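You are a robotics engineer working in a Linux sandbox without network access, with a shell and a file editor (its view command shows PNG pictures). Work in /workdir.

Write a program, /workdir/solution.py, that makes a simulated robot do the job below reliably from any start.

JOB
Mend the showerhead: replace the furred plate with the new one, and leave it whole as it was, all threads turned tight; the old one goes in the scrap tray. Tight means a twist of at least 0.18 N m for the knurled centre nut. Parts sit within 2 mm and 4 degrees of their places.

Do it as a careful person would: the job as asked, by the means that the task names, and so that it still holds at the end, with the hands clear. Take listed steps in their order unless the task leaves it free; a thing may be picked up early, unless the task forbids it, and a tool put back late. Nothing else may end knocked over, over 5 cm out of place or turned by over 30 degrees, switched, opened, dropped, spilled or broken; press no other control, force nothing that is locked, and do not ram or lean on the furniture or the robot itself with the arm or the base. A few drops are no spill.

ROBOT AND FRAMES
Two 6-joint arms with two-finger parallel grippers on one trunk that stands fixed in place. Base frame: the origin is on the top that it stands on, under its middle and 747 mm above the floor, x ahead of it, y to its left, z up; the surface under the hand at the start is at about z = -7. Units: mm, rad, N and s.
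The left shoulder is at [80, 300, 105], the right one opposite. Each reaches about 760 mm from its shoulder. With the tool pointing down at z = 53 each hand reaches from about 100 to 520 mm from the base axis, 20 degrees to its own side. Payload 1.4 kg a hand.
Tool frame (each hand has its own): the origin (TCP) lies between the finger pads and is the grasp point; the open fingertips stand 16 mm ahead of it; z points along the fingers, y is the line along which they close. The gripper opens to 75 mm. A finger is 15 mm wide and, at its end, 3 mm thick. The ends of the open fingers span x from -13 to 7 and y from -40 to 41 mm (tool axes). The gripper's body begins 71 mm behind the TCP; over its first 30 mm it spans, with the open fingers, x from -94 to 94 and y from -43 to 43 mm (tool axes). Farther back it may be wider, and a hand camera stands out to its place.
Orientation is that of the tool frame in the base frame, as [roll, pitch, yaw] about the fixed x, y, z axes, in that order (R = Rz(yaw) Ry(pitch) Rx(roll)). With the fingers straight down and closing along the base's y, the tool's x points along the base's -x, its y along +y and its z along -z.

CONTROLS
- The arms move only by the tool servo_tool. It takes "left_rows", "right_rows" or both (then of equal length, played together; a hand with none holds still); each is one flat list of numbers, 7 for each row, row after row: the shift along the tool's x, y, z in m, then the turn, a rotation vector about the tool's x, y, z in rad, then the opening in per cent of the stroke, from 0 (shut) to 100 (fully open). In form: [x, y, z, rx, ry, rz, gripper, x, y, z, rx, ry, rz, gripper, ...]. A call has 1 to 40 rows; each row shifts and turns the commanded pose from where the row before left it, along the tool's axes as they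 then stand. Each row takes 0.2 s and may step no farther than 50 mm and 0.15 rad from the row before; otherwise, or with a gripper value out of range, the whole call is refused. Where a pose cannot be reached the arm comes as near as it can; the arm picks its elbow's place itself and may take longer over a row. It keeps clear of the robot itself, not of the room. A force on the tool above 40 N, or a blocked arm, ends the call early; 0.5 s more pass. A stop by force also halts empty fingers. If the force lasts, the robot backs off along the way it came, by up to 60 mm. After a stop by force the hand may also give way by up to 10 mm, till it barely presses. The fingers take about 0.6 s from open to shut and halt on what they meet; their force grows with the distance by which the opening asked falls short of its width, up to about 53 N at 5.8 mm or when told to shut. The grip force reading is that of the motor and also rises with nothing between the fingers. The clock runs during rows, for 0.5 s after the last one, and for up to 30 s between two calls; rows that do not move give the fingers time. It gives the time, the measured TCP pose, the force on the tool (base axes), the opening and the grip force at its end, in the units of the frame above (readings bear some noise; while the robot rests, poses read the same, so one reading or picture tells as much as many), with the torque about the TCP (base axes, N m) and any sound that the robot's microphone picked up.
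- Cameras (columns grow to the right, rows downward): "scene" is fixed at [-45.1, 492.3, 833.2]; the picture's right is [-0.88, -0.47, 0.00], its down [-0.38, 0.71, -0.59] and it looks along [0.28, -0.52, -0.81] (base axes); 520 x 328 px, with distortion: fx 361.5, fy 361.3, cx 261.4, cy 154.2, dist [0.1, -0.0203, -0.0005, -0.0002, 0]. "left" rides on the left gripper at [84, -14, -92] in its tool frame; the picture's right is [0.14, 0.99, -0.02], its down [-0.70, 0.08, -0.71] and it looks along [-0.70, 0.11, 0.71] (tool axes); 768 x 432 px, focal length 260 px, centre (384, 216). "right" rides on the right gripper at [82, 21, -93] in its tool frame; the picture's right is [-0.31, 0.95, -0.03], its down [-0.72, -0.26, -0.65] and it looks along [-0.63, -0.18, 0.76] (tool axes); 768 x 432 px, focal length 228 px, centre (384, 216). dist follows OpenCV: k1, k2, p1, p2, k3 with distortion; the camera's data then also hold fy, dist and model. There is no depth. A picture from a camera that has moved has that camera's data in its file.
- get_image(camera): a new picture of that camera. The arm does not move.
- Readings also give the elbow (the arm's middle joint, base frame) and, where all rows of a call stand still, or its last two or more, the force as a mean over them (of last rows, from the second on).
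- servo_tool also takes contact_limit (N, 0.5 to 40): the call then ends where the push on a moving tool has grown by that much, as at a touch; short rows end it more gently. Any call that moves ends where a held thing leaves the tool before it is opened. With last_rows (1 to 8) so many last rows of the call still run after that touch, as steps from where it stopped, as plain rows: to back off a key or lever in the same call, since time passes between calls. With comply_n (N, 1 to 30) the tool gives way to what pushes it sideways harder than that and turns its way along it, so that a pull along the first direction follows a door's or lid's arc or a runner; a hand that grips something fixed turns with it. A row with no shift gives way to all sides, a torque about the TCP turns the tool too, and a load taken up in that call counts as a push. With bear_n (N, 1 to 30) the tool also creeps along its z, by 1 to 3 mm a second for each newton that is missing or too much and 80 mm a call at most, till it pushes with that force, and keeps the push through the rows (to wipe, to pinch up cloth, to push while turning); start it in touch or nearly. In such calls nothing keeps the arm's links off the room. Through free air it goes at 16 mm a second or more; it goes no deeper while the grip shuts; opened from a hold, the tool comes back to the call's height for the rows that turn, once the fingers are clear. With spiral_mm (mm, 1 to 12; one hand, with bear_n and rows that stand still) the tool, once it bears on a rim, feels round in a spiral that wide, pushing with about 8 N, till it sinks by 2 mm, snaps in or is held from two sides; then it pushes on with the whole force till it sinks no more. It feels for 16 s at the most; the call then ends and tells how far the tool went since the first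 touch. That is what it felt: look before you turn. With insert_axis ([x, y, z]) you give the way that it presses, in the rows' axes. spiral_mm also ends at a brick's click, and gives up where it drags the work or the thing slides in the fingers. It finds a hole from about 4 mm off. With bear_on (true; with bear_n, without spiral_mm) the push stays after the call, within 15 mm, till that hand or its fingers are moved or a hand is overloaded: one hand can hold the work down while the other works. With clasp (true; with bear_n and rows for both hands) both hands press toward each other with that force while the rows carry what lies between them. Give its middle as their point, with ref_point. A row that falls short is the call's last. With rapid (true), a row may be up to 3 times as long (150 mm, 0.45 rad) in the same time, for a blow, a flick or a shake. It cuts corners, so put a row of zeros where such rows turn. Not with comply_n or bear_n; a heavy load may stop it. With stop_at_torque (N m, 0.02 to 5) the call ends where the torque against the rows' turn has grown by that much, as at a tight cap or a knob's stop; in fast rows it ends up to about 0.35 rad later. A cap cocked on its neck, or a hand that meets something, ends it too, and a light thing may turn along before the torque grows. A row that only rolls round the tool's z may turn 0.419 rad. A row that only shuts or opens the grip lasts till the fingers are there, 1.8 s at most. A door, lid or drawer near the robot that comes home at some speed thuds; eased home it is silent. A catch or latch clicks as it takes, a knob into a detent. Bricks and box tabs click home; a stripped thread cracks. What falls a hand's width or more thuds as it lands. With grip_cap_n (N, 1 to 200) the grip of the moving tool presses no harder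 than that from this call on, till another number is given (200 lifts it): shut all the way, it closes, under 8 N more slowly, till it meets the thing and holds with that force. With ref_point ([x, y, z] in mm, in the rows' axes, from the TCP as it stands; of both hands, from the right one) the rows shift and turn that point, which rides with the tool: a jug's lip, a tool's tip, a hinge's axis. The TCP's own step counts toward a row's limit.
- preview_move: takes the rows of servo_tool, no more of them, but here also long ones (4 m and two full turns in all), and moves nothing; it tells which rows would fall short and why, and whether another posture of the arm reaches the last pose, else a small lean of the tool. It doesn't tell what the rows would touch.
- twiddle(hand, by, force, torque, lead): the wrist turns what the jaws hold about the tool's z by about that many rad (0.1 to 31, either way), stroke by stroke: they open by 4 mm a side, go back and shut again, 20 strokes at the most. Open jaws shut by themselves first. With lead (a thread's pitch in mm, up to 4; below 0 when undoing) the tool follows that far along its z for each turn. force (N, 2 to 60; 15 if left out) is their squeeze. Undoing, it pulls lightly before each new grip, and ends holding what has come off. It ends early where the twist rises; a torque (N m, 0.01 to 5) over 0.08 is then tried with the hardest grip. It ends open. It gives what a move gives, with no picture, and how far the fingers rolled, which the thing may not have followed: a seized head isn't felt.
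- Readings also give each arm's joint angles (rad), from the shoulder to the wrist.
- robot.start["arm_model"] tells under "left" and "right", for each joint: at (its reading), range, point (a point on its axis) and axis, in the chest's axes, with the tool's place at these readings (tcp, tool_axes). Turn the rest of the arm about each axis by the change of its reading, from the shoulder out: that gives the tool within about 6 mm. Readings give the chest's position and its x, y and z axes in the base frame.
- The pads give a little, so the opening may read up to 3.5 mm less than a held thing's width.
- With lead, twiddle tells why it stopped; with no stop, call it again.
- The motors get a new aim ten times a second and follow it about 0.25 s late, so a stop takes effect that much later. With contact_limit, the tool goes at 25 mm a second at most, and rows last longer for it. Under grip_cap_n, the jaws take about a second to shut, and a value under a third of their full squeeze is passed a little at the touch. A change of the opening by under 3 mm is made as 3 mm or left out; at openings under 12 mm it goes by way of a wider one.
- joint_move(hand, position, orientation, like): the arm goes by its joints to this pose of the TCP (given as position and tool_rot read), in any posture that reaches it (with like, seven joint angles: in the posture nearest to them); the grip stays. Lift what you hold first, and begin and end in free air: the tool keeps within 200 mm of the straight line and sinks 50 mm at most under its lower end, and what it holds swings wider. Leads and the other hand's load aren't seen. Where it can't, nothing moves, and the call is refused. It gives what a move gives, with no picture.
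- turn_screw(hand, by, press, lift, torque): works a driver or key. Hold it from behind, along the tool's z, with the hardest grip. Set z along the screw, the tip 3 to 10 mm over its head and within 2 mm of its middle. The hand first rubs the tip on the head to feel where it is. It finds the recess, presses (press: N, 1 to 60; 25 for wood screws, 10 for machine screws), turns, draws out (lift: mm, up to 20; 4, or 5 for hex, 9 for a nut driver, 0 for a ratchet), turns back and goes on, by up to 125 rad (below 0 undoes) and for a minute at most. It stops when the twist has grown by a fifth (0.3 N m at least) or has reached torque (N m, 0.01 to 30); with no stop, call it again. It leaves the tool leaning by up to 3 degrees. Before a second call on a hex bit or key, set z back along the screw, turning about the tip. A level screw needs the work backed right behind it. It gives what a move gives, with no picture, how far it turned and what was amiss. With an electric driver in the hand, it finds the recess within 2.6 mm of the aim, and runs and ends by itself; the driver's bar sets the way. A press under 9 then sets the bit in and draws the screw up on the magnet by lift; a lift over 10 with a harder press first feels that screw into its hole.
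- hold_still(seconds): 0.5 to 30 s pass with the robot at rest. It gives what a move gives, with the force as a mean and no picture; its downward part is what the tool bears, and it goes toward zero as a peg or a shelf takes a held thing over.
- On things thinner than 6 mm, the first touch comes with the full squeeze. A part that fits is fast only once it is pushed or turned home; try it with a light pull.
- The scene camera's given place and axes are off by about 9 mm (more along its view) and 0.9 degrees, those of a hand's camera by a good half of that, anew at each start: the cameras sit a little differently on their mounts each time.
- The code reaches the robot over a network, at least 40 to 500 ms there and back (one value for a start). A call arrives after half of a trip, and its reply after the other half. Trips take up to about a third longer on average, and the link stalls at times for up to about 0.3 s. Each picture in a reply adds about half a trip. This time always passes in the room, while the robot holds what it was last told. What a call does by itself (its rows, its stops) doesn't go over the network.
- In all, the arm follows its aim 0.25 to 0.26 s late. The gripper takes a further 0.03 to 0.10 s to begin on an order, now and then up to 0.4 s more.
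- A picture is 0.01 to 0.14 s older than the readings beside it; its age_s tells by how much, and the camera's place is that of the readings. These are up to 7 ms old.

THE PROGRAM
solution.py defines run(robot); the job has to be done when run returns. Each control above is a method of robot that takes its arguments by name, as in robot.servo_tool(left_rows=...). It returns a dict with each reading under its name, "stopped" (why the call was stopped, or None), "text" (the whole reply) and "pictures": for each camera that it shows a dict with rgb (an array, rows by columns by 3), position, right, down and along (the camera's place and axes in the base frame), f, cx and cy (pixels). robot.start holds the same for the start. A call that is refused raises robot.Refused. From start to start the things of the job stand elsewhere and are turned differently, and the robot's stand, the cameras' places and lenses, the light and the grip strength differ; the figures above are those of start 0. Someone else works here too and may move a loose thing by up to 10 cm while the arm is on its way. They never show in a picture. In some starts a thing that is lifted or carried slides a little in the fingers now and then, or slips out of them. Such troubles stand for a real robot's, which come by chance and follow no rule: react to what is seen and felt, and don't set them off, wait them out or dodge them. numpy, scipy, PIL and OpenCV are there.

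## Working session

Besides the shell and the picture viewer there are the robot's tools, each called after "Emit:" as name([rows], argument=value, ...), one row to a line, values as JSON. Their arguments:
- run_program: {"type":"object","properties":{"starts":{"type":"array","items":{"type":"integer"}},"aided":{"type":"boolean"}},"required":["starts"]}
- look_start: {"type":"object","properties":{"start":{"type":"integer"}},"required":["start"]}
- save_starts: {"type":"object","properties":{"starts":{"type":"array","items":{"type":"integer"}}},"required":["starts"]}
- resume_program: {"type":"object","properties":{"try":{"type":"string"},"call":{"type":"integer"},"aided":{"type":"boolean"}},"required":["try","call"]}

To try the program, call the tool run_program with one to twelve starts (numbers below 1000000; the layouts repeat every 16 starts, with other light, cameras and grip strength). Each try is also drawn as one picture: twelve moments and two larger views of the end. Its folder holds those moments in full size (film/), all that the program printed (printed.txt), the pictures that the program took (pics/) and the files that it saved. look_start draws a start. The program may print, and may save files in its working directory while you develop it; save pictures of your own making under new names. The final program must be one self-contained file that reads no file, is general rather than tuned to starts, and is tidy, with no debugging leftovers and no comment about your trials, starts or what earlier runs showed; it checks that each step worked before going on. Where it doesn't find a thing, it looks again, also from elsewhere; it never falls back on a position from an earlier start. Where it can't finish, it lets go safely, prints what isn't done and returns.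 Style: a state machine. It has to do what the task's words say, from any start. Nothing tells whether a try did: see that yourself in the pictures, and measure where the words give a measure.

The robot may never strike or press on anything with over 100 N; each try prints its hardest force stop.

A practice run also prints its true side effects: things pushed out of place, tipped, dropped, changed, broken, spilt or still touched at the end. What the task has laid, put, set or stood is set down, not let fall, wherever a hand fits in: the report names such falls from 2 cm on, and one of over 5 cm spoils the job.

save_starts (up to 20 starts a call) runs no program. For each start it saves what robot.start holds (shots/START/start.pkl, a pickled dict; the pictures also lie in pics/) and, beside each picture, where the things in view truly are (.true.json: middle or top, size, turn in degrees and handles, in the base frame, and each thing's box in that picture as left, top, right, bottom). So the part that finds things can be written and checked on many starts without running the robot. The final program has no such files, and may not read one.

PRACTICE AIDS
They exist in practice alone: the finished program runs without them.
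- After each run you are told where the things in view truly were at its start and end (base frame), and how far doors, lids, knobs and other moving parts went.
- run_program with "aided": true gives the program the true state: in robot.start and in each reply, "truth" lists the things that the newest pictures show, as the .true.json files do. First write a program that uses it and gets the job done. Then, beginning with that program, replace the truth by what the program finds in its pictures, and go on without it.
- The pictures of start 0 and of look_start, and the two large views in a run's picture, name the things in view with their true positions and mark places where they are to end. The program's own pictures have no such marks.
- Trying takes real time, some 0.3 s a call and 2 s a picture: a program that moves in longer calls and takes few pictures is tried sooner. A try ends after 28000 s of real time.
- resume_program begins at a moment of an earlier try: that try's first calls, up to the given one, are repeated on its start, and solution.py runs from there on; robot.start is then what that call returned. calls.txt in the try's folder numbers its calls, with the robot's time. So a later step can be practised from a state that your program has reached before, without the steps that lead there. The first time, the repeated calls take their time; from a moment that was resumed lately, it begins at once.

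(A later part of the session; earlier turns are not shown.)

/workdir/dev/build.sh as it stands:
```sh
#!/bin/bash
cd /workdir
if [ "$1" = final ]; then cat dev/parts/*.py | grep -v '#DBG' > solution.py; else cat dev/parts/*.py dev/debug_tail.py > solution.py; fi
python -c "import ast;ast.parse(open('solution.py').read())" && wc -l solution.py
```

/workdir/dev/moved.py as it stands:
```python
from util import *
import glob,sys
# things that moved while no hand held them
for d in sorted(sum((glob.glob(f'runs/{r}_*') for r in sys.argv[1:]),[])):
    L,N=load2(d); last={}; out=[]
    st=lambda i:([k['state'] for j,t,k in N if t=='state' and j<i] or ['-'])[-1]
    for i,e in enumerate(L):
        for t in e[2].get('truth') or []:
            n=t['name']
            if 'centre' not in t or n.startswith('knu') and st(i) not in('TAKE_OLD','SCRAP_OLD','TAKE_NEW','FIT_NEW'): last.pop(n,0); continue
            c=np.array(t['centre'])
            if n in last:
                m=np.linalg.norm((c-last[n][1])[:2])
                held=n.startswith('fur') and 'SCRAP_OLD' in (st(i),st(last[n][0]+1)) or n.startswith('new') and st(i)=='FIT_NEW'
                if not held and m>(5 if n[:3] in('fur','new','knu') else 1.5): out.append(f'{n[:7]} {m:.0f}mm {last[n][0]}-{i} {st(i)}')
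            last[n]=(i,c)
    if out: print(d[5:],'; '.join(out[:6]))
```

```bash
cd /workdir && cat dev/parts/40_bench.py
```

```text
# ---------------------------------------------------------- finding and placing

class Bench:
    """What is known of the things on the table, and how to find, take and lay them."""
    # Where a hand looks around from: radius, outward azimuth, height, outward heading.
    OUTLOOKS = ((200, 0.6, 170, 0), (200, -0.2, 180, 0), (200, -0.9, 180, 0),
                (330, -0.7, 170, -1.2), (300, 0.3, 170, -1.4), (330, -0.3, 170, 1.2))
    FAR_OUTLOOKS = ((310, 0.25, 160, 0), (320, -0.25, 160, 0),
                    (370, -0.65, 150, 0), (370, -1.0, 150, 0))

    def __init__(self, arms):
        self.arms = arms
        self.scale = 1.0       # of the showerhead's parts
        self.nut_bloom = 1.0   # how much larger the camera renders the nut's top
        self.table = 0.0
        self.parts = {}        # how each part was last seen
        self.lost = {}         # where each missing part went missing
        self.head = None       # the middle of the plate's face in the showerhead
        self.tray = None
        self.first_views = []  # from the fitter's outlooks, with the nut still on its stud
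        self.first_place = None  # of the new plate
        self.cells = plane_grid(np.array([250.0, 0, 0]), 700, CELL)[80:210]
        self.bare = np.zeros(self.cells.shape[:2], bool)

    @property
    def fitter(self):
        """The arm that works at the showerhead."""
        return self.arms[0]

    @property
    def holder(self):
        """The arm that holds a part, or None."""
        return next((arm for arm in self.arms if arm.load), None)

    def nearest_arm(self, point):
        return min(self.arms, key=lambda arm: apart(point, arm.base))

    def make_way_for(self, arm):
        for other in self.arms:
            if other is not arm and other.azimuth(other.tcp) * other.side < 0.4:
                other.park()

    def stature(self, name):
        """How high the face by which a part is known lies over its foot."""
        return self.scale * (NUT_HEIGHT if name == NUT else PLATE_THICKNESS)

    def grasp_height(self, name, on_side=False):
        """How high the TCP is held over that face."""
        if name != NUT:
            return TIP_CORNER[2] + 3.0
        if on_side:
            return TIP_CORNER[2] - 0.6 * NUT_WIDTH * self.scale
        return TIP_CORNER[2] + 2.0 - self.stature(NUT)

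    # Looking

    def look_around(self, arm, far=False):
        """Views that together show the arm's side of the table."""
        self.make_way_for(arm)
        for radius, azimuth, height, heading in self.OUTLOOKS + (self.FAR_OUTLOOKS if far else ()):
            arm.hover(arm.polar(radius, azimuth * arm.side, 0), heading * arm.side, height)
            if arm.opening:
                arm.shut()
            yield arm.look()

    def look_down_on(self, arm, place):
        """Views of a place from three sides."""
        self.make_way_for(arm)
        place = arm.polar(np.clip(apart(place, arm.base), 200, 400), arm.azimuth(place), 0)
        for heading in (0, SWING, -SWING):
            arm.hover(np.maximum(place, [170, -np.inf, 0]), heading)
            yield arm.look()

    def survey(self, arm, far):
        """Note roughly where the plates and the tray are."""
        for view in self.look_around(arm, far):
            below = np.r_[view.tcp[:2], self.table]
            for name, height in ((NEW, PLATE_THICKNESS), (OLD, HEAD_HEIGHT)):
                for plate in find_plates(view, below + UP * height, 300, self.scale, spread=0.14):
                    if plate.name == name:
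                        self.parts[name] = best_of([self.parts.get(name), plate])
            tray = find_tray(view, below + UP * TRAY_RIM, 250)
            note("tray", tray=tray)  #DBG
            if tray and tray.quality > 0.5:
                self.tray = best_of([self.tray, tray])

    def free_in(self, view, points):
        """Where one of the first views shows the mat free of all but the new plate."""
        return view.on_mat(points) | (apart(points, self.first_place) < PLATE_RADIUS + 25)

    def map_bare_mat(self):
        self.first_views = list(self.look_around(self.fitter))
        self.first_place = self.parts[NEW].centre
        cells = self.cells + UP * self.table
        for view in self.first_views:
            self.bare |= self.free_in(view, cells) & (apart(cells, view.origin) < 330)

    def see(self, view, part, half):
        """The part about as it was last seen, or None."""
        if part.name == NUT:
            seen = fit_flat_nut(view, part.centre, self.scale * self.nut_bloom, min(half, 25))
            if part.on_side and not seen:
                seen = fit_nut_on_side(view, part.centre)
        else:
            plates = find_plates(view, part.centre, half, self.scale, normal=part.normal)
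            seen = best_of(plate for plate in plates if plate.name == part.name)
        note("see", name=part.name, seen=seen, near=part.centre)  #DBG
        if seen:
            self.parts[part.name] = seen
        return seen

    def plate_sightings(self, place):
        """Plates that lie flat or lean on something near the place, then flat ones anywhere."""
        arms = sorted(self.arms, key=lambda arm: apart(place, arm.base))
        middle = np.r_[place[:2], (self.table + self.head[2]) / 2]
        tilts = sorted(plane_grid(np.zeros(3), 0.72, 0.24).reshape(-1, 3), key=norm)[:37]
        for view in self.look_down_on(arms[0], place):
            for tilt in tilts:
                yield from find_plates(view, middle, 140, self.scale, 0.18, turn(tilt) @ UP)
        for arm in arms:
            for view in self.look_around(arm, far=True):
                yield from find_plates(view, np.r_[view.tcp[:2], self.table + 10], 260, self.scale)

    def nut_sightings(self, place):
        """The nut anywhere on the mat, then on top of something near the place."""
        size, hub = self.scale * self.nut_bloom, self.parts[NEW].centre
        for view, earlier in zip(self.look_around(self.fitter), self.first_views):
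            below = np.r_[view.tcp[:2], self.table]
            yield find_nut(view, partial(self.free_in, earlier), hub, below, 280, size)
        floors = [np.r_[place[:2], level] for level in (self.table + PLATE_THICKNESS, self.head[2])]
        for view in self.look_down_on(self.fitter, place):
            to_hubs = [plate.centre + plate.normal * HUB_TOP * self.scale - view.origin
                       for floor in floors for plate in find_plates(view, floor, 200, self.scale)]
            discs = [fit_flat_nut(view, tile + UP * self.stature(NUT), size, 13)
                     for floor in floors for tile in plane_grid(floor, 96, 24).reshape(-1, 3)]
            yield best_of(disc for disc in filter(None, discs) if all(
                angle_between(disc.centre - view.origin, ray) > 0.04 for ray in to_hubs))

    def search(self, name):
        """Find a part that has gone missing."""
        for seen in (self.nut_sightings if name == NUT else self.plate_sightings)(self.lost[name]):
            note("search", seen=seen)  #DBG
            if seen and seen.name == name:
                self.parts[name] = seen
                del self.lost[name]
                return
        raise Trouble(f"the {name} is nowhere to be seen")

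    def see_load(self, arm, view=None):
        """Measure how the held part sits in the fingers."""
        view = view or arm.look()
        name, centre = arm.load.name, arm.tcp + arm.tool @ arm.load.centre
        normal = arm.tool @ arm.load.normal
        if name == NUT:
            seen = fit_nut(view, centre, self.scale * self.nut_bloom, normal, half=12)
        else:
            seen = best_of(find_plates(view, centre, 20, self.scale, normal=normal))
        if not seen:
            raise Trouble(f"the {name} does not show in the fingers")
        arm.load = Seen(name, (seen.centre - arm.tcp) @ arm.tool, seen.normal @ arm.tool)
        note("load", load=arm.load, q=seen.quality)  #DBG
        return seen

    def look_at_tray(self, arm):
        """Come down over the tray till it shows where it was expected: the view and heading."""
        self.make_way_for(arm)
        for _ in range(4):
            expected = np.r_[self.tray.centre[:2], self.table + TRAY_RIM]
            heading = arm.clear_heading(expected) or 0.0
            pose = expected + UP * 45, arm.pointing_down(expected, heading)
            if arm.load:
                self.carry(arm, *pose)
            else:
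                arm.travel(*pose)
            view = arm.look()
            tray = find_tray(view, expected, 130, [self.tray.size] if arm.load else TRAY_SIZES)
            note("tray", tray=tray)  #DBG
            self.tray = tray or self.search_tray(arm)
            if tray and apart(tray.centre, expected) < 20:
                return view, heading
        raise Trouble("the tray does not stay in its place")

    def search_tray(self, arm):
        for view in self.look_around(arm):
            below = np.r_[view.tcp[:2], self.table + TRAY_RIM]
            tray = find_tray(view, below, 250, [self.tray.size])
            if tray and tray.quality > 0.5:
                return tray
        raise Trouble("the tray is nowhere to be seen")

    # Taking

    def grip(self, arm, name, force=LIGHT_GRIP):
        arm.shut(force)
        note("grip", name=name, width=arm.width, force=force)  #DBG
        if abs(arm.width + PAD_GIVE - self.scale * (NUT_WIDTH if name == NUT else HUB_WIDTH)) > 3.5:
            arm.open()
            raise Trouble(f"the fingers did not close on the {name}")

    def approach_for(self, arm, part):
        """The heading and lean in which the hand finds room to grip a part."""
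        if part.on_side:
            return arm.heading_along(part.centre, part.normal), 0.0
        if apart(part.centre, self.head) < 15:
            return SWING, 0.0
        if part.name == NUT and apart(part.centre, self.head) < PLATE_RADIUS:
            return arm.heading_along(part.centre, part.centre - self.head), 0.0
        for lean in (0.0, 0.4, 0.65):
            heading = arm.clear_heading(part.centre + UP * self.grasp_height(part.name), lean)
            if heading is not None:
                note("approach", heading=heading, lean=lean)  #DBG
                return heading, lean
        raise Loss(part.name, part.centre, f"lies where the {arm.name} hand cannot come down")

    def take(self, name, arm):
        """Come down on a part in stages, looking at each, and grip it.

        The other arm stands in where the given one does not reach.  A part
        that only a leaning hand gets at is first moved out onto the open mat.
        Returns how the part lay.
        """
        if name in self.lost:
            self.search(name)
        part = self.parts[name]
        if apart(part.centre, arm.base) > REACH:
            arm = self.nearest_arm(part.centre)
        self.make_way_for(arm)
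        heading, lean = self.approach_for(arm, part)

        def pose(above):
            tool = arm.pointing_down(part.centre, heading, part.up, lean)
            height = self.grasp_height(name, part.on_side) - PAD_AHEAD + TIP_CORNER[0] * lean
            return part.centre + part.up * height - tool[:, 2] * (PAD_AHEAD + above), tool

        arm.travel(*pose(55 + 120 * lean))
        arm.open()
        if lean:
            arm.settle(*pose(55), tries=1)
        for above, allowed in ((24, 40), (0, 8), (0, 5)):
            expected, part = part, self.see(arm.look(), part, 140)
            if not part:
                raise Loss(name, expected.centre, "is not where it was")
            if (apart(part.centre, expected.centre) > allowed
                    or abs(part.normal @ expected.normal) < 0.96):
                raise Trouble(f"the {name} does not lie as it was last seen")
            if name != NUT and not arm.tilt_fix.any():
                arm.level_on(part)
                part = self.see(arm.look(), Seen(name, part.centre, UP), 30) or part
            arm.settle(*pose(above))
        self.grip(arm, name)
        arm.load = Seen(name, (part.centre - arm.tcp) @ arm.tool, part.up @ arm.tool)
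        if lean:
            arm.drive(arm.rows_to([pose(55)], step=10))
            self.lay_aside(arm, arm)
            return self.take(name, arm)
        if apart(part.centre, self.head) < 15:
            arm.drive(arm.rows_to([pose(STUD_TOP + 22)], step=4))
        return part

    # Laying down

    def room_on_mat(self, arm, leaning=False):
        """The free radius round each cell.  A leaning hand needs room under its camera too."""
        room = CELL * cv2.distanceTransform(np.uint8(self.bare), cv2.DIST_L2, 5)
        for name, part in self.parts.items():
            if name != arm.load.name:
                room = np.minimum(room, apart(self.cells, part.centre) - PLATE_RADIUS)
        if leaning:
            outward = (self.cells - arm.base) / (apart(self.cells, arm.base)[..., None] + 1e-9)
            cameras = self.cells - CAMERA_OVERHANG * outward @ turn(UP * SWING).T
            columns_and_rows = np.float32(cameras - self.cells[0, 0])[..., 1::-1] / CELL
            room = np.minimum(room, 60 + cv2.remap(room, columns_and_rows, None, cv2.INTER_LINEAR))
        return room

    def bare_spot(self, arm, radius, near, reached_by, leaning=False):
        """A place with at least this radius free, and the heading for it."""
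        room = self.room_on_mat(arm, leaning)
        fit = (room > radius + 5) & (apart(self.cells, self.head) > 110)
        fit &= self.cells[..., 0] > 100
        for taker in reached_by:
            distance = apart(self.cells, taker.base)
            fit &= (distance > 200) & (distance < REACH - (CAMERA_OVERHANG if leaning else 25))
        merit = np.minimum(room, max(HAND_RADIUS, radius + 70)) - 0.1 * apart(self.cells, near)
        for _ in range(12):
            if not fit.any():
                break
            spot = self.cells[fit][merit[fit].argmax()] + UP * self.table
            heading = arm.clear_heading(spot + UP * 18)
            note("spot", spot=spot, room=room[fit][merit[fit].argmax()], heading=heading)  #DBG
            if heading is not None:
                return spot, heading
            fit &= apart(self.cells, spot) > 12
        raise Trouble("there is no room on the mat")

    def pose_for_load(self, arm, centre, heading, normal=UP):
        """The hand's pose that brings the held part to this one."""
        tool = arm.pointing_down(centre, heading, normal) @ swing(arm.load.normal, -UP)
        return centre - tool @ arm.load.centre, tool

    def carry(self, arm, tcp, tool):
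        """Travel low, where a part has not far to fall, but high over the showerhead."""
        from_head = apart(self.cells, self.head)
        tall = ~self.bare & (from_head < 330) & (self.tray.room_around(self.cells) < -15)
        tall = self.cells[tall | (from_head < 65)]
        reach = 25 + (35 if arm.load.name == NUT else PLATE_RADIUS * self.scale)
        hang = max(arm.load.centre[2] + self.stature(arm.load.name), TIP_CORNER[2])

        def height(point):
            if apart(point, self.head) < reach:
                return hang + self.head[2] + STUD_TOP * self.scale + 22
            if apart(point, tall).min() < reach:
                return hang + self.head[2] + 25
            return hang + self.table + TRAY_RIM + 15

        arm.travel(tcp, tool, height)

    def lay(self, arm, floor, heading, clearance=20.0):
        """Lower the held part onto floor by touch, let go and rise."""
        name = arm.load.name
        centre = floor + UP * self.stature(name)
        if apart(arm.tcp, floor) > 35:
            self.carry(arm, *self.pose_for_load(arm, centre + UP * clearance, heading))
        with suppress(Trouble):
            self.see_load(arm)
        tcp, tool = self.pose_for_load(arm, centre, heading)
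        arm.settle(tcp + UP * clearance, tool, tolerance=2.0)
        touched = arm.touch(tcp - UP * 25)
        note("lay", name=name, touched=touched, err=arm.tcp - tcp)  #DBG
        if not touched or arm.tcp[2] > tcp[2] + 14:
            self.bare &= apart(self.cells, floor) > 20
            raise Trouble(f"the {name} found no rest where it was to be laid")
        self.parts[name] = Seen(name, arm.tcp + arm.tool @ arm.load.centre, UP)
        arm.let_go()

    def lay_aside(self, arm, taker):
        """Lay the held part on the mat, where the taker can fetch it."""
        radius = self.scale * (NUT_WIDTH / 2 if arm.load.name == NUT else PLATE_RADIUS)
        near = (arm.polar(170, 0, 0) + taker.polar(170, 0, 0)) / 2
        self.lay(arm, *self.bare_spot(arm, radius, near, [arm, taker]))

    def tip_nut(self, arm, on_side):
        """Tip the held nut over by a quarter turn, the same way round each time."""
        spot = self.bare_spot(arm, 80, arm.polar(270, 0, 0), [arm], leaning=True)[0]

        def pose(lean, height):
            tool = arm.pointing_down(spot, SWING, lean=lean)
            return spot + UP * height - tool[:, 2] * (TIP_CORNER[2] - 3), tool

        def lean_over(start, end):
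            poses = [pose(lean, 35) for lean in np.linspace(start, end, 12)]
            arm.drive(arm.rows_to(poses, step=10))

        self.carry(arm, *pose(0, 35))
        if not on_side:
            arm.touch(pose(0, -20)[0])
            arm.let_go()
            arm.open(GRASP_OPENING + 10)
            lean_over(0, -LEAN)
            for height in (35, 18):
                arm.settle(*pose(-LEAN, height), tolerance=1.5)
            arm.touch(pose(-LEAN, -20)[0])
            self.grip(arm, NUT, FIRM_GRIP)
        lean_over(0 if on_side else -LEAN, LEAN)
        arm.touch(pose(LEAN, -20)[0])
        arm.open()
        arm.settle(*pose(LEAN, 60), tries=1)
        return spot
```

```bash
cd /workdir && cat dev/parts/50_job.py; cat dev/debug_tail.py
```

```text
# -------------------------------------------------------------------- the job

class State(Enum):
    """The steps in their order, each with what it has to achieve."""
    PREPARE = "calibrating the hand cameras"
    SURVEY = "finding the parts"
    MEASURE = "measuring the showerhead"
    UNSCREW = "unscrewing the nut"
    LAY_NUT = "laying the nut aside"
    TAKE_OLD = "taking the furred plate"
    SCRAP_OLD = "laying the furred plate in the tray"
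    TAKE_NEW = "taking the new plate"
    FIT_NEW = "seating the new plate"
    TAKE_NUT = "taking the nut"
    START_NUT = "starting the nut on its thread"
    TIGHTEN = "tightening the nut"
    CHECK = "checking the finished work"
    DONE = "done"


class Job:
    """The state machine: each state has a method of its name that returns the next.

    A state that runs into trouble is entered again, and sorts out from what
    the hands hold and the cameras show how to go on.
    """
    VISITS = 16   # of one state, at most
    # The states that finish a piece of the work, each with the one that begins it.
    GOALS = {State.SCRAP_OLD: State.TAKE_OLD, State.FIT_NEW: State.TAKE_NEW,
             State.TIGHTEN: State.TAKE_NUT, State.CHECK: State.CHECK}

    def __init__(self, robot):
        link = Link(robot)
        self.bench = Bench([Arm(link, "left"), Arm(link, "right")])
        self.state = State.PREPARE
        self.achieved = set()
        self.retrying = False
        self.scrapper = None      # the arm that laid the furred plate in the tray
        self.seat_terms = None    # how the seated plate appears, over the heading
        self.nut_height = None    # of the nut's top over the plate's face, at scale 1
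        self.start_height = None  # the same where its thread begins

    def run(self):
        visits = Counter()
        while self.state is not State.DONE and visits[self.state] < self.VISITS:
            note("state", state=self.state.name)  #DBG
            visits[self.state] += 1
            try:
                self.state = getattr(self, self.state.name.lower())()
                self.retrying = False
            except FAULTS as fault:
                print(f"Trouble while {self.state.value}: {fault}.")
                note("trouble", text=str(fault))  #DBG
                self.retrying = True
                if isinstance(fault, Loss):
                    self.bench.lost[fault.name] = fault.place
        if self.state is State.DONE:
            print("The showerhead is mended.")
        else:
            self.give_up()

    def next_task(self):
        return next(first for goal, first in self.GOALS.items() if goal not in self.achieved)

    def give_up(self):
        for arm in self.bench.arms:
            with suppress(*FAULTS):
                if arm.load:
                    self.bench.lay_aside(arm, arm)
            with suppress(*FAULTS):
                if arm.load:
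                    arm.touch(np.r_[arm.tcp[:2], self.bench.table])
                arm.open()
                arm.park()
        undone = "; ".join(goal.value for goal in self.GOALS if goal not in self.achieved)
        print(f"Stopped while {self.state.value}.  Not done: {undone}.")

    # Looking at the showerhead

    def seat(self, heading):
        """The middle and normal of the seated plate's face, as they appear at this heading."""
        eye, ray, normal = ([1, np.cos(heading), np.sin(heading)] @ self.seat_terms).reshape(3, 3)
        return eye + ray * self.bench.scale, normal / norm(normal)

    def over_seat(self, heading, height):
        centre, normal = self.seat(heading)
        return centre + normal * height, self.bench.fitter.pointing_down(centre, heading, normal)

    def set_scale(self, scale):
        """Take the parts' size, and with it their distances, before any is moved."""
        bench = self.bench
        bench.scale = scale
        bench.parts[OLD] = Seen(OLD, *self.seat(SWING))
        bench.head = bench.parts[OLD].centre
        bench.table = bench.head[2] - HEAD_HEIGHT * scale
        face = np.r_[bench.parts[NEW].centre[:2], bench.table + bench.stature(NEW)]
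        bench.parts[NEW] = Seen(NEW, face, UP)

    def see_seat(self, view):
        """The plate that lies in the showerhead."""
        centre, normal = self.seat(self.bench.fitter.heading(view.tcp, view.tool))
        for plate in find_plates(view, centre, 25, self.bench.scale, normal=normal):
            note("seat", d=plate.centre - centre, a=angle_between(plate.normal, normal))  #DBG
            if norm(plate.centre - centre) < 6:
                return plate
        return None

    def see_nut_height(self, view, plate):
        """How high the nut's top stands on the plate's axis and how enlarged it shows, or None."""
        scale = self.bench.scale
        expected = plate.centre + plate.normal * (NUT_SEATED + 4) * scale
        nut = fit_nut(view, expected, scale, plate.normal, half=8)
        if not nut or nut.quality < 0.45:
            return None
        lines = np.column_stack([plate.normal * scale, view.origin - nut.centre])
        height, bloom = np.linalg.lstsq(lines, view.origin - plate.centre, rcond=None)[0]
        note("nutheight", height=height, ratio=bloom, q=nut.quality)  #DBG
        return (height, bloom) if abs(bloom - 1) < 0.06 and height > NUT_SEATED - 4 else None

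    def gauge_nut(self):
        """Update the nut's height from a picture.  False if it does not show on its stud."""
        view = self.bench.fitter.look()
        plate = self.see_seat(view)
        gauge = plate and self.see_nut_height(view, plate)
        if gauge:
            self.nut_height = gauge[0]
            self.bench.nut_bloom += 0.4 * (gauge[1] - self.bench.nut_bloom)
        return bool(gauge)

    def nut_is_on_stud(self):
        """Step back for a clear view, from a second side if need be."""
        arm = self.bench.fitter
        self.bench.make_way_for(arm)
        arm.open()
        for heading in (SWING, 0):
            arm.travel(*self.over_seat(heading, 65))
            arm.open(STROKE)
            if self.gauge_nut():
                return True
        return False

    def old_is_scrapped(self):
        bench = self.bench
        plate = bench.see(bench.look_at_tray(self.scrapper)[0], bench.parts[OLD], 140)
        note("scrapped", room=plate and bench.tray.room_around(plate.centre))  #DBG
        return (plate is not None and angle_between(plate.normal, UP) < 0.12
                and bench.tray.room_around(plate.centre) > 0.7 * PLATE_RADIUS)

    # Working the nut

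    def nut_pose(self, heading, rise=0.0):
        top = self.nut_height * self.bench.scale
        return self.over_seat(heading, top + self.bench.grasp_height(NUT) + rise)

    def roll(self, start, end, lead=0.0, **options):
        """Turn the hand about the stud from one heading to another, rising by lead a turn."""
        arm = self.bench.fitter
        headings = np.linspace(start, end, int(abs(end - start) / 0.145) + 2)
        poses = [self.nut_pose(at, lead * (at - start) / (2 * np.pi)) for at in headings]
        offset, fix = arm.tcp - poses[0][0], arm.tool @ arm.leaned(*poses[0]).T
        poses = [(tcp + offset, fix @ tool) for tcp, tool in poses[1:]]
        return arm.drive(arm.rows_to(poses, angle_step=0.149), **options)

    def grip_nut_at(self, heading, force):
        """Bring the open fingers round the nut on its stud and shut them."""
        arm = self.bench.fitter
        tcp, tool = self.nut_pose(heading)
        arm.open()
        if norm(arm.tcp - tcp) < 20:
            self.roll(arm.heading(arm.tcp, arm.tool), heading)
        else:
            arm.travel(tcp + UP * 26, tool)
            arm.settle(tcp + UP * 22, tool, tolerance=1.5)
        arm.settle(tcp, tool)
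        self.bench.grip(arm, NUT, force)

    def thread_holds(self):
        """Pull lightly on the gripped nut."""
        arm = self.bench.fitter
        return arm.touch(arm.tcp + UP * 7, steer=False)

    def set_nut_on_stud(self):
        """Aim the held nut at the plate's axis and lower it, till it shows sunk onto the thread."""
        arm, bench = self.bench.fitter, self.bench
        plate = Seen(NEW, *self.seat(SWING))

        def on_axis(height):
            return plate.centre + plate.normal * height * bench.scale

        def pose(gap, nudge=0.0):
            return bench.pose_for_load(arm, on_axis(NUT_PERCHED + gap) + nudge, SWING, plate.normal)

        bench.carry(arm, *pose(22))
        for gap in (12, 7):
            view = arm.look()
            plate = self.see_seat(view) or plate
            bench.see_load(arm, view)
            arm.settle(*pose(gap), tolerance=0.5, tries=3)
        for nudge in NUDGES:
            arm.settle(*pose(2, nudge), tolerance=0.5, tries=4)
            arm.touch(pose(-15, nudge)[0])
            view = arm.look()
            plate = self.see_seat(view) or plate
            ray = bench.see_load(arm, view).centre - view.origin
            # By how much the ray to the nut has to be stretched to reach either height.
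            sunk, perched = ((on_axis(height) - view.origin) @ plate.normal / (ray @ plate.normal)
                             for height in (self.start_height, NUT_PERCHED))
            note("on", err=(view.origin + ray * sunk - on_axis(self.start_height)) @ arm.tool, sunk=sunk, perched=perched)  #DBG
            off_axis = norm(view.origin + ray * sunk - on_axis(self.start_height))
            if abs(sunk - 1) < 0.022 and off_axis < 2:
                return
            if abs(perched - 1) > 0.06:
                raise Trouble("the nut sits askew in the fingers")
            bench.nut_bloom *= np.sqrt(perched)
        raise Trouble("the nut does not find its stud")

    def pull_tight(self):
        """Turn on in small steps till two readings in a row show the twist."""
        arm, before = self.bench.fitter, 0.0
        self.grip_nut_at(SWING, FIRM_GRIP)
        for _ in range(25):
            arm.drive([np.r_[0, 0, 0, 0, 0, 0.025]])
            note("tight", twist=arm.twist, heading=arm.heading(arm.tcp, arm.tool))  #DBG
            if min(before, arm.twist) > TIGHT_TORQUE:
                return True
            before = arm.twist
        return False

    # The states

    def prepare(self):
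        for arm in self.bench.arms:
            arm.hover(arm.polar(230, arm.azimuth(arm.tcp), 0), height=160)
            arm.park()
        for arm in self.bench.arms:
            self.bench.make_way_for(arm)
            arm.calibrate()
        return State.SURVEY

    def survey(self):
        bench = self.bench
        for arm in bench.arms:
            bench.survey(arm, far=self.retrying)
        if len(bench.parts) < 2 or not bench.tray:
            raise Trouble("the plates and the tray were not all seen")
        bench.arms.sort(key=lambda arm: apart(bench.parts[OLD].centre, arm.base))
        return State.MEASURE

    def measure(self):
        """Level the arm on the head; views from three sides give its size and place."""
        arm, bench = self.bench.fitter, self.bench
        bench.make_way_for(arm)
        views, plates, headings = [], [], np.array([0, -SWING, 0, SWING])
        for heading, height in zip(headings, (90, 65, 65, 65)):
            place = bench.parts[OLD].centre
            arm.travel(place + UP * height, arm.pointing_down(place, heading),
                       lambda point: place[2] + 65)
            arm.open(STROKE)
            views.append(arm.look())
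            plates.append(bench.see(views[-1], Seen(OLD, place, UP), 60))
            if not plates[-1]:
                raise Trouble("the furred plate does not show from above")
            if len(plates) == 1:
                arm.level_on(plates[0])
        views, plates, headings = views[1:], plates[1:], headings[1:]
        gauges = list(filter(None, map(self.see_nut_height, views, plates)))
        if not gauges:
            raise Trouble("the nut does not show on its stud")
        self.nut_height, bench.nut_bloom = np.median(gauges, axis=0)
        eyes = np.array([view.origin for view in views])
        rays = ([plate.centre for plate in plates] - eyes) / bench.scale
        terms = np.column_stack([np.ones(3), np.cos(headings), np.sin(headings)])
        normals = [plate.normal for plate in plates]
        self.seat_terms = np.linalg.solve(terms, np.hstack([eyes, rays, normals]))
        spread = rays - rays.mean(0)
        self.set_scale(-np.sum(spread * eyes) / np.sum(spread ** 2))
        note("measure", scale=bench.scale, table=bench.table)  #DBG
        bench.look_at_tray(bench.nearest_arm(bench.tray.centre))
        bench.map_bare_mat()
        return State.UNSCREW

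    def unscrew(self):
        arm, bench, widths = self.bench.fitter, self.bench, []
        if self.retrying:
            bench.lost[NUT] = bench.head
            return State.TAKE_NUT
        for stroke in range(40):
            self.grip_nut_at(-SWING, FIRM_GRIP if stroke < 2 else LIGHT_GRIP)
            if not self.start_height:
                widths.append(arm.width + PAD_GIVE)
                self.set_scale(np.mean(widths) / NUT_WIDTH)
            self.roll(-SWING, SWING, PITCH)
            self.nut_height += PITCH * SWING / np.pi
            if stroke % 3 == 2:
                self.gauge_nut()
            if self.nut_height > NUT_SEATED + 3 and not self.thread_holds():
                arm.load = Seen(NUT, UP * bench.grasp_height(NUT), -UP)
                self.start_height = self.start_height or self.nut_height - PITCH / 4
                note("measure", scale=bench.scale, table=bench.table)  #DBG
                note("off", height=self.nut_height)  #DBG
                return State.LAY_NUT
        raise Trouble("the nut does not come off")

    def lay_nut(self):
        bench = self.bench
        if not bench.holder:
            return State.TAKE_NUT
        bench.lay_aside(bench.holder, bench.fitter)
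        return self.next_task()

    def take_old(self):
        bench = self.bench
        in_head = apart(bench.parts[OLD].centre, bench.head) < 15
        if not bench.holder:
            bench.take(OLD, bench.fitter if in_head else bench.nearest_arm(bench.tray.centre))
        return State.SCRAP_OLD

    def scrap_old(self):
        arm, bench = self.bench.holder, self.bench
        if not arm:
            return State.TAKE_OLD
        nearest = bench.nearest_arm(bench.tray.centre)
        if apart(bench.tray.centre, arm.base) > REACH and arm is not nearest:
            bench.lay_aside(arm, nearest)
            return State.TAKE_OLD
        heading = bench.look_at_tray(arm)[1]
        bench.lay(arm, np.r_[bench.tray.centre[:2], bench.table + 4], heading, TRAY_RIM + 8)
        self.scrapper = arm
        if self.old_is_scrapped():
            self.achieved.add(State.SCRAP_OLD)
        return self.next_task()

    def take_new(self):
        if not self.bench.holder:
            self.bench.take(NEW, self.bench.fitter)
        return State.FIT_NEW

    def fit_new(self):
        arm, bench = self.bench.holder, self.bench
        if arm is not bench.fitter or self.retrying:
            if arm:
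                bench.lay_aside(arm, bench.fitter)
            return State.TAKE_NEW
        centre, normal = self.seat(SWING)
        entry = (STUD_TOP + PLATE_THICKNESS) * bench.scale
        bench.carry(arm, *bench.pose_for_load(arm, centre + normal * (entry + 22), SWING, normal))
        bench.see_load(arm)
        home, tool = bench.pose_for_load(arm, centre, SWING, normal)
        for gap in (14, 8):
            arm.settle(home + normal * (entry + gap), tool, tolerance=0.5, tries=3)
        for aim in home + 1.5 * NUDGES:
            arm.settle(aim + normal * (entry + 3), tool, tolerance=0.5, tries=4)
            if not arm.touch(aim + normal * (entry - 4)):
                arm.touch(aim - normal * 15, steer=False)
            note("in", err=arm.tcp - home)  #DBG
            if (arm.tcp - home) @ normal < 12:
                break
        else:
            raise Trouble("the plate did not go over the stud")
        bench.parts[NEW] = Seen(NEW, centre, normal)
        arm.let_go()
        arm.open(STROKE)
        plate = self.see_seat(arm.look())
        if not plate or abs((plate.centre - centre) @ normal) > 2:
            raise Trouble("the plate does not lie on its seat")
        self.achieved.add(State.FIT_NEW)
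        return self.next_task()

    def take_nut(self):
        bench, fitted = self.bench, State.FIT_NEW in self.achieved
        if bench.holder:
            return State.LAY_NUT
        if NUT in bench.lost and self.nut_is_on_stud():
            del bench.lost[NUT]
            started = fitted and self.nut_height < self.start_height - 1
            return State.TIGHTEN if started else State.UNSCREW
        nut = bench.take(NUT, bench.fitter)
        if not nut.upright:
            bench.lost[NUT] = bench.tip_nut(bench.holder, nut.on_side)
            return State.TAKE_NUT
        return State.START_NUT if fitted else State.LAY_NUT

    def start_nut(self):
        arm = self.bench.fitter
        if not arm.load or self.retrying:
            return State.LAY_NUT
        self.set_nut_on_stud()
        self.nut_height = self.start_height
        self.roll(SWING, -SWING, bear_n=4)
        note("started", err=arm.tcp - self.nut_pose(-SWING)[0])  #DBG
        if not self.thread_holds():
            raise Trouble("the thread did not catch")
        arm.open()
        return State.TIGHTEN

    def tighten(self):
        arm, jams = self.bench.fitter, 0
        if self.retrying:
            self.bench.lost[NUT] = self.bench.head
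            return State.TAKE_NUT
        for stroke in range(40):
            self.grip_nut_at(SWING, LIGHT_GRIP)
            stopped = self.roll(SWING, -SWING, PITCH, stop_at_torque=0.18)
            self.nut_height -= PITCH * (SWING - arm.heading(arm.tcp, arm.tool)) / (2 * np.pi)
            note("stroke", stopped=stopped, twist=arm.twist, force=arm.read("contact_force"))  #DBG
            if stopped or stroke % 4 == 3:
                self.gauge_nut()
            if stopped and self.nut_height > NUT_SEATED + 2.5:
                jams += 1
                if jams == 4:
                    return State.UNSCREW
            elif stopped and self.pull_tight():
                self.achieved.add(State.TIGHTEN)
                return self.next_task()
        raise Trouble("the nut does not come tight")

    def check(self):
        if not self.nut_is_on_stud() or self.nut_height > NUT_SEATED + 2.5:
            raise Trouble("the nut does not show on its seat")
        if not self.old_is_scrapped():
            self.achieved.discard(State.SCRAP_OLD)
            return self.next_task()
        for arm in self.bench.arms:
            arm.park()
        return State.DONE


def run(robot):
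    Job(robot).run()


import pickle, copy, traceback, dataclasses, zlib, base64
LOG, NOTES, SNAPS, JOBS, RESUME = [], [], [], [], None
def _plain(v):
    if isinstance(v, Arm): return ('Arm', v.name)
    if isinstance(v, State): return ('State', v.name)
    if isinstance(v, View):
        if not hasattr(v, 'jpg'): v.jpg = cv2.imencode('.jpg', np.uint8(np.exp(v.log) - 7.5), [cv2.IMWRITE_JPEG_QUALITY, 92])[1].tobytes()
        return ('View', {k: x for k, x in vars(v).items() if k != 'log'})
    if dataclasses.is_dataclass(v): return (type(v).__name__, dataclasses.asdict(v))
    if isinstance(v, dict): return ('dict', {k: _plain(x) for k, x in v.items()})
    if isinstance(v, (list, set)): return (type(v).__name__, [_plain(x) for x in v])
    return ('', copy.deepcopy(v))
def _rich(p, arms):
    t, v = p
    if t == 'Arm': return arms[v]
    if t == 'State': return State[v]
    if t == 'View':
        o = View.__new__(View); vars(o).update(v); o.log = np.log(cv2.imdecode(np.frombuffer(o.jpg, np.uint8), 1).astype(np.float32) + 8); return o
    if t == 'dict': return {k: _rich(x, arms) for k, x in v.items()}
    if t in ('list', 'set'): return {'list': list, 'set': set}[t](_rich(x, arms) for x in v)
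    return globals()[t](**v) if t else v
def _objects(job):
    arms = sorted(job.bench.arms, key=lambda a: a.name)
    return [job, job.bench, *arms, *[a.chain for a in arms]]
def _snap(job):
    return [{k: _plain(v) for k, v in vars(o).items() if k not in ('bench', 'cells', 'link', 'chain')} for o in _objects(job)]
def _restore(job, blob):
    arms = {a.name: a for a in job.bench.arms}
    for o, d in zip(_objects(job), pickle.loads(zlib.decompress(base64.b64decode(blob)))):
        for k, p in d.items(): setattr(o, k, _rich(p, arms))
def note(kind, **kw):
    NOTES.append((len(LOG) - 1, kind, {k: (dataclasses.asdict(v) if dataclasses.is_dataclass(v) else copy.deepcopy(v)) for k, v in kw.items()}))
    if kind == 'state':
        SNAPS.append((kw['state'], len(LOG) - 1, _snap(JOBS[0])))
def _strip(r):
    return {k: ({c: {a: b for a, b in p.items() if a != 'rgb'} for c, p in v.items()} if k == 'pictures' else v) for k, v in r.items()}
def true(prefix):
    for e in LOG[::-1]:
        for t in e[2].get('truth') or []:
            if t['name'].startswith(prefix) and 'centre' in t: return t
class Spy:
    def __init__(s, robot):
        s.r, s.start, s.Refused = robot, robot.start, robot.Refused
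        LOG.append(('start', {}, _strip(robot.start), ''))
    def __getattr__(s, name):
        def f(**kw):
            o = getattr(s.r, name)(**kw); LOG.append((name, kw, _strip(o), '')); return o
        return f
def experiment(job):
    job.run()
def run(robot):
    try:
        job = Job(Spy(robot)); JOBS.append(job)
        if RESUME: _restore(job, RESUME[1]); job.state = State[RESUME[0]]
        experiment(job)
    except Exception: print('\n'.join(l[:150] for l in traceback.format_exc().splitlines() if '^^' not in l)[-400:])
    finally:
        pickle.dump((LOG, NOTES), open('log2.pkl', 'wb')); pickle.dump(SNAPS, open('snaps.pkl', 'wb'))
```

```bash
cd /workdir && dev/build.sh && python dev/smoke.py | tail -3
```

```text
1592 solution.py
undefined set()
replayed 61
```

Emit:
run_program(starts=[640004,640003], aided=true)

```text
start 640004: the program ran to its end; ended at 889 s after 554 calls; force stops 0; side effects: none; picture: runs/039_start640004/film.png
truly, at the start (base frame, mm): new plate middle [208.0, 326.0, 2.0], turned -18.0 degrees; knurled centre nut middle [398.0, 218.0, 78.0], turned -105.0 degrees; furred plate middle [398.0, 218.0, 59.0], turned -105.0 degrees; scrap tray top [232.0, -110.0, -4.0], turned -114.0 degrees; polishing cloth middle [585.0, -412.0, 2.0], turned -111.0 degrees; scrap tray middle [232.0, -110.0, 5.0], turned -114.0 degrees; leaflet middle [624.0, 19.0, 128.0], turned -99.0 degrees
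truly, at the end (base frame, mm): new plate middle [398.0, 218.0, 59.0], turned -4.0 degrees; knurled centre nut middle [398.0, 218.0, 78.0], turned -33.0 degrees; furred plate middle [229.0, -111.0, 6.0], turned 57.0 degrees; scrap tray top [232.0, -110.0, -4.0], turned -114.0 degrees; scrap tray middle [232.0, -110.0, 5.0], turned -114.0 degrees; polishing cloth middle [585.0, -412.0, 2.0], turned -111.0 degrees
The showerhead is mended.

start 640003: the program ran to its end; ended at 789 s after 526 calls; force stops 0; side effects: none; picture: runs/039_start640003/film.png
truly, at the start (base frame, mm): new plate middle [294.0, 317.0, 3.0], turned -78.0 degrees; knurled centre nut middle [272.0, 139.0, 78.0], turned 16.0 degrees; furred plate middle [272.0, 139.0, 59.0], turned -96.0 degrees; scrap tray top [287.0, -231.0, -3.0], turned -89.0 degrees; leaflet middle [512.0, 188.0, 126.0], turned -91.0 degrees; scrap tray middle [287.0, -231.0, 6.0], turned -89.0 degrees; polishing cloth middle [554.0, -451.0, 3.0], turned -102.0 degrees; cream cleaner middle [627.0, 580.0, 102.0], turned -34.0 degrees; cream cleaner flip lid middle [626.0, 580.0, 216.0], turned to -0.0 degrees (shut 0.0, open 150.0)
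truly, at the end (base frame, mm): new plate middle [272.0, 139.0, 59.0], turned -54.0 degrees; knurled centre nut middle [272.0, 139.0, 76.0], turned -36.0 degrees; furred plate middle [284.0, -235.0, 7.0], turned 84.0 degrees; scrap tray top [287.0, -231.0, -3.0], turned -89.0 degrees; scrap tray middle [287.0, -231.0, 6.0], turned -89.0 degrees; polishing cloth middle [554.0, -451.0, 3.0], turned -102.0 degrees; leaflet middle [512.0, 188.0, 126.0], turned -91.0 degrees; cream cleaner flip lid middle [626.0, 580.0, 216.0], turned to -0.0 degrees (shut 0.0, open 150.0); cream cleaner middle [627.0, 580.0, 102.0], turned -34.0 degrees
truly, parts that move: cream cleaner flip lid turns from 0 (shut) to 150 (open) degrees: -0 at the start, -0 to -0 on the way, -0 at the end
Trouble while taking the new plate: the new plate does not lie as it was last seen.
Trouble while starting the nut on its thread: the nut sits askew in the fingers.
The showerhead is mended.
```

```bash
cd /workdir && cat dev/show.py | head -40; python dev/show.py runs/039_start640003 0 9999 state,trouble | cut -c1-160
```

```text
from util import *
import sys
# show.py rundir [from to] [kinds,comma | -excluded]
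L,N=load2(sys.argv[1]); a,b=(int(sys.argv[2]),int(sys.argv[3])) if len(sys.argv)>3 else (0,1e9)
K=sys.argv[4] if len(sys.argv)>4 else '-'
for i,k,d in N:
    if a<=i<=b and k!='view' and ((k not in K[1:].split(',')) if K[0]=='-' else k in K.split(',')):
        print(i,k,' '.join(f'{x}={fmt(y)}' for x,y in d.items())[:200])
0 state state=PREPARE
25 state state=SURVEY
51 state state=MEASURE
82 state state=UNSCREW
181 state state=LAY_NUT
198 state state=TAKE_OLD
213 state state=SCRAP_OLD
227 state state=TAKE_OLD
245 state state=SCRAP_OLD
267 state state=TAKE_NEW
272 trouble text=the new plate does not lie as it was last seen
272 state state=TAKE_NEW
287 state state=FIT_NEW
311 state state=TAKE_NUT
328 state state=START_NUT
368 trouble text=the nut sits askew in the fingers
368 state state=START_NUT
368 state state=LAY_NUT
383 state state=TAKE_NUT
396 state state=START_NUT
423 state state=TIGHTEN
516 state state=CHECK
```

```bash
cd /workdir && python dev/show.py runs/039_start640004 0 9999 state,trouble,approach | cut -c1-160; python dev/moved.py 039
```

```text
0 state state=PREPARE
30 state state=SURVEY
56 state state=MEASURE
90 state state=UNSCREW
222 state state=LAY_NUT
237 state state=TAKE_OLD
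254 state state=SCRAP_OLD
282 state state=TAKE_NEW
285 approach heading=0.6 lean=0
296 state state=FIT_NEW
325 state state=TAKE_NUT
326 approach heading=0 lean=0
345 state state=START_NUT
451 state state=TIGHTEN
544 state state=CHECK
039_start640003 new pla 8mm 269-270 TAKE_NEW; new pla 59mm 270-271 TAKE_NEW
```

```bash
cd /workdir && python dev/show.py runs/039_start640003 170 182 off,nutheight,measure| cut -c1-160; python dev/show.py runs/039_start640003 311 425 on,load,started,grip,trouble | cut -c1-190; echo; python dev/show.py runs/039_start640004 200 223 off,nutheight,measure| cut -c1-160; python dev/show.py runs/039_start640004 325 452 on,load,started,grip,trouble | cut -c1-190
```

```text
181 measure scale=1 table=-7.57
181 off height=35.9
328 grip name=nut width=32.1 force=22
330 load load={nut [2.4 -0.4 1.2] [0.00 -0.01 -1.00] 1} q=0.709
333 load load={nut [2.5 0.0 1.1] [0.00 -0.01 -1.00] 1} q=0.743
343 load load={nut [2.6 -0.3 1.0] [0.00 -0.01 -1.00] 1} q=0.721
343 on err=[-7.1 1.3 -0.1] sunk=1.09 perched=1.05
351 load load={nut [0.5 -0.1 3.3] [0.00 -0.01 -1.00] 1} q=0.734
351 on err=[-7.5 1.4 -0.0] sunk=1.06 perched=1.02
358 load load={nut [-0.1 0.3 4.2] [0.00 -0.01 -1.00] 1} q=0.75
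358 on err=[-6.9 1.3 0.1] sunk=1.05 perched=1.01
368 load load={nut [-4.2 1.1 7.7] [0.00 -0.01 -1.00] 1} q=0.773
368 on err=[-0.63 0.27 -0.01] sunk=0.963 perched=0.924
368 trouble text=the nut sits askew in the fingers
371 load load={nut [-3.5 0.9 7.5] [0.00 -0.01 -1.00] 1} q=0.794
396 grip name=nut width=32.1 force=22
398 load load={nut [-2.5 0.6 6.3] [0.00 0.00 -1.00] 1} q=0.783
402 load load={nut [-2.5 0.8 6.7] [0.00 0.00 -1.00] 1} q=0.762
416 load load={nut [-2.6 0.9 6.2] [0.00 0.00 -1.00] 1} q=0.773
416 on err=[-0.7 -1.6 0.0] sunk=1.01 perched=0.967
417 started err=[0.3 -2.2 0.8]

219 nutheight height=37.4 ratio=0.986 q=0.699
222 measure scale=1.03 table=-6.05
222 off height=37.4
345 grip name=nut width=33.5 force=22
347 load load={nut [2.6 -0.7 -0.3] [-0.00 -0.00 -1.00] 1} q=0.742
351 load load={nut [2.7 -0.9 0.2] [-0.00 -0.00 -1.00] 1} q=0.732
362 load load={nut [2.8 -0.6 0.1] [-0.00 -0.00 -1.00] 1} q=0.764
362 on err=[-4.9 0.5 0.0] sunk=1.07 perched=1.04
369 load load={nut [0.7 -0.5 2.4] [-0.00 -0.00 -1.00] 1} q=0.746
369 on err=[-4.6 0.2 0.0] sunk=1.04 perched=1.02
376 load load={nut [0.3 -0.2 2.9] [-0.00 -0.00 -1.00] 1} q=0.748
376 on err=[-3.8 0.5 0.0] sunk=1.03 perched=1.01
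386 load load={nut [-0.2 -0.1 3.5] [-0.00 -0.00 -1.00] 1} q=0.753
386 on err=[0.1 3.5 -0.0] sunk=1.02 perched=1
395 load load={nut [-0.9 0.4 5.1] [-0.00 -0.00 -1.00] 1} q=0.752
395 on err=[-2.1 -2.7 0.1] sunk=1.01 perched=0.986
407 load load={nut [-4.8 0.6 10.3] [-0.00 -0.00 -1.00] 1} q=0.694
407 on err=[-2.2 -2.3 0.0] sunk=0.966 perched=0.947
421 load load={nut [-1.9 0.1 5.6] [-0.00 -0.00 -1.00] 1} q=0.646
421 on err=[3.1 1.3 0.0] sunk=1.01 perched=0.993
430 load load={nut [-2.3 -0.1 6.6] [-0.00 -0.00 -1.00] 1} q=0.718
430 on err=[-2.7 -1.2 0.1] sunk=1 perched=0.981
443 load load={nut [0.6 -0.2 3.3] [-0.00 -0.00 -1.00] 1} q=0.709
443 on err=[0.55 0.00 -0.01] sunk=1.01 perched=0.986
444 started err=[0.4 -2.8 1.6]
```

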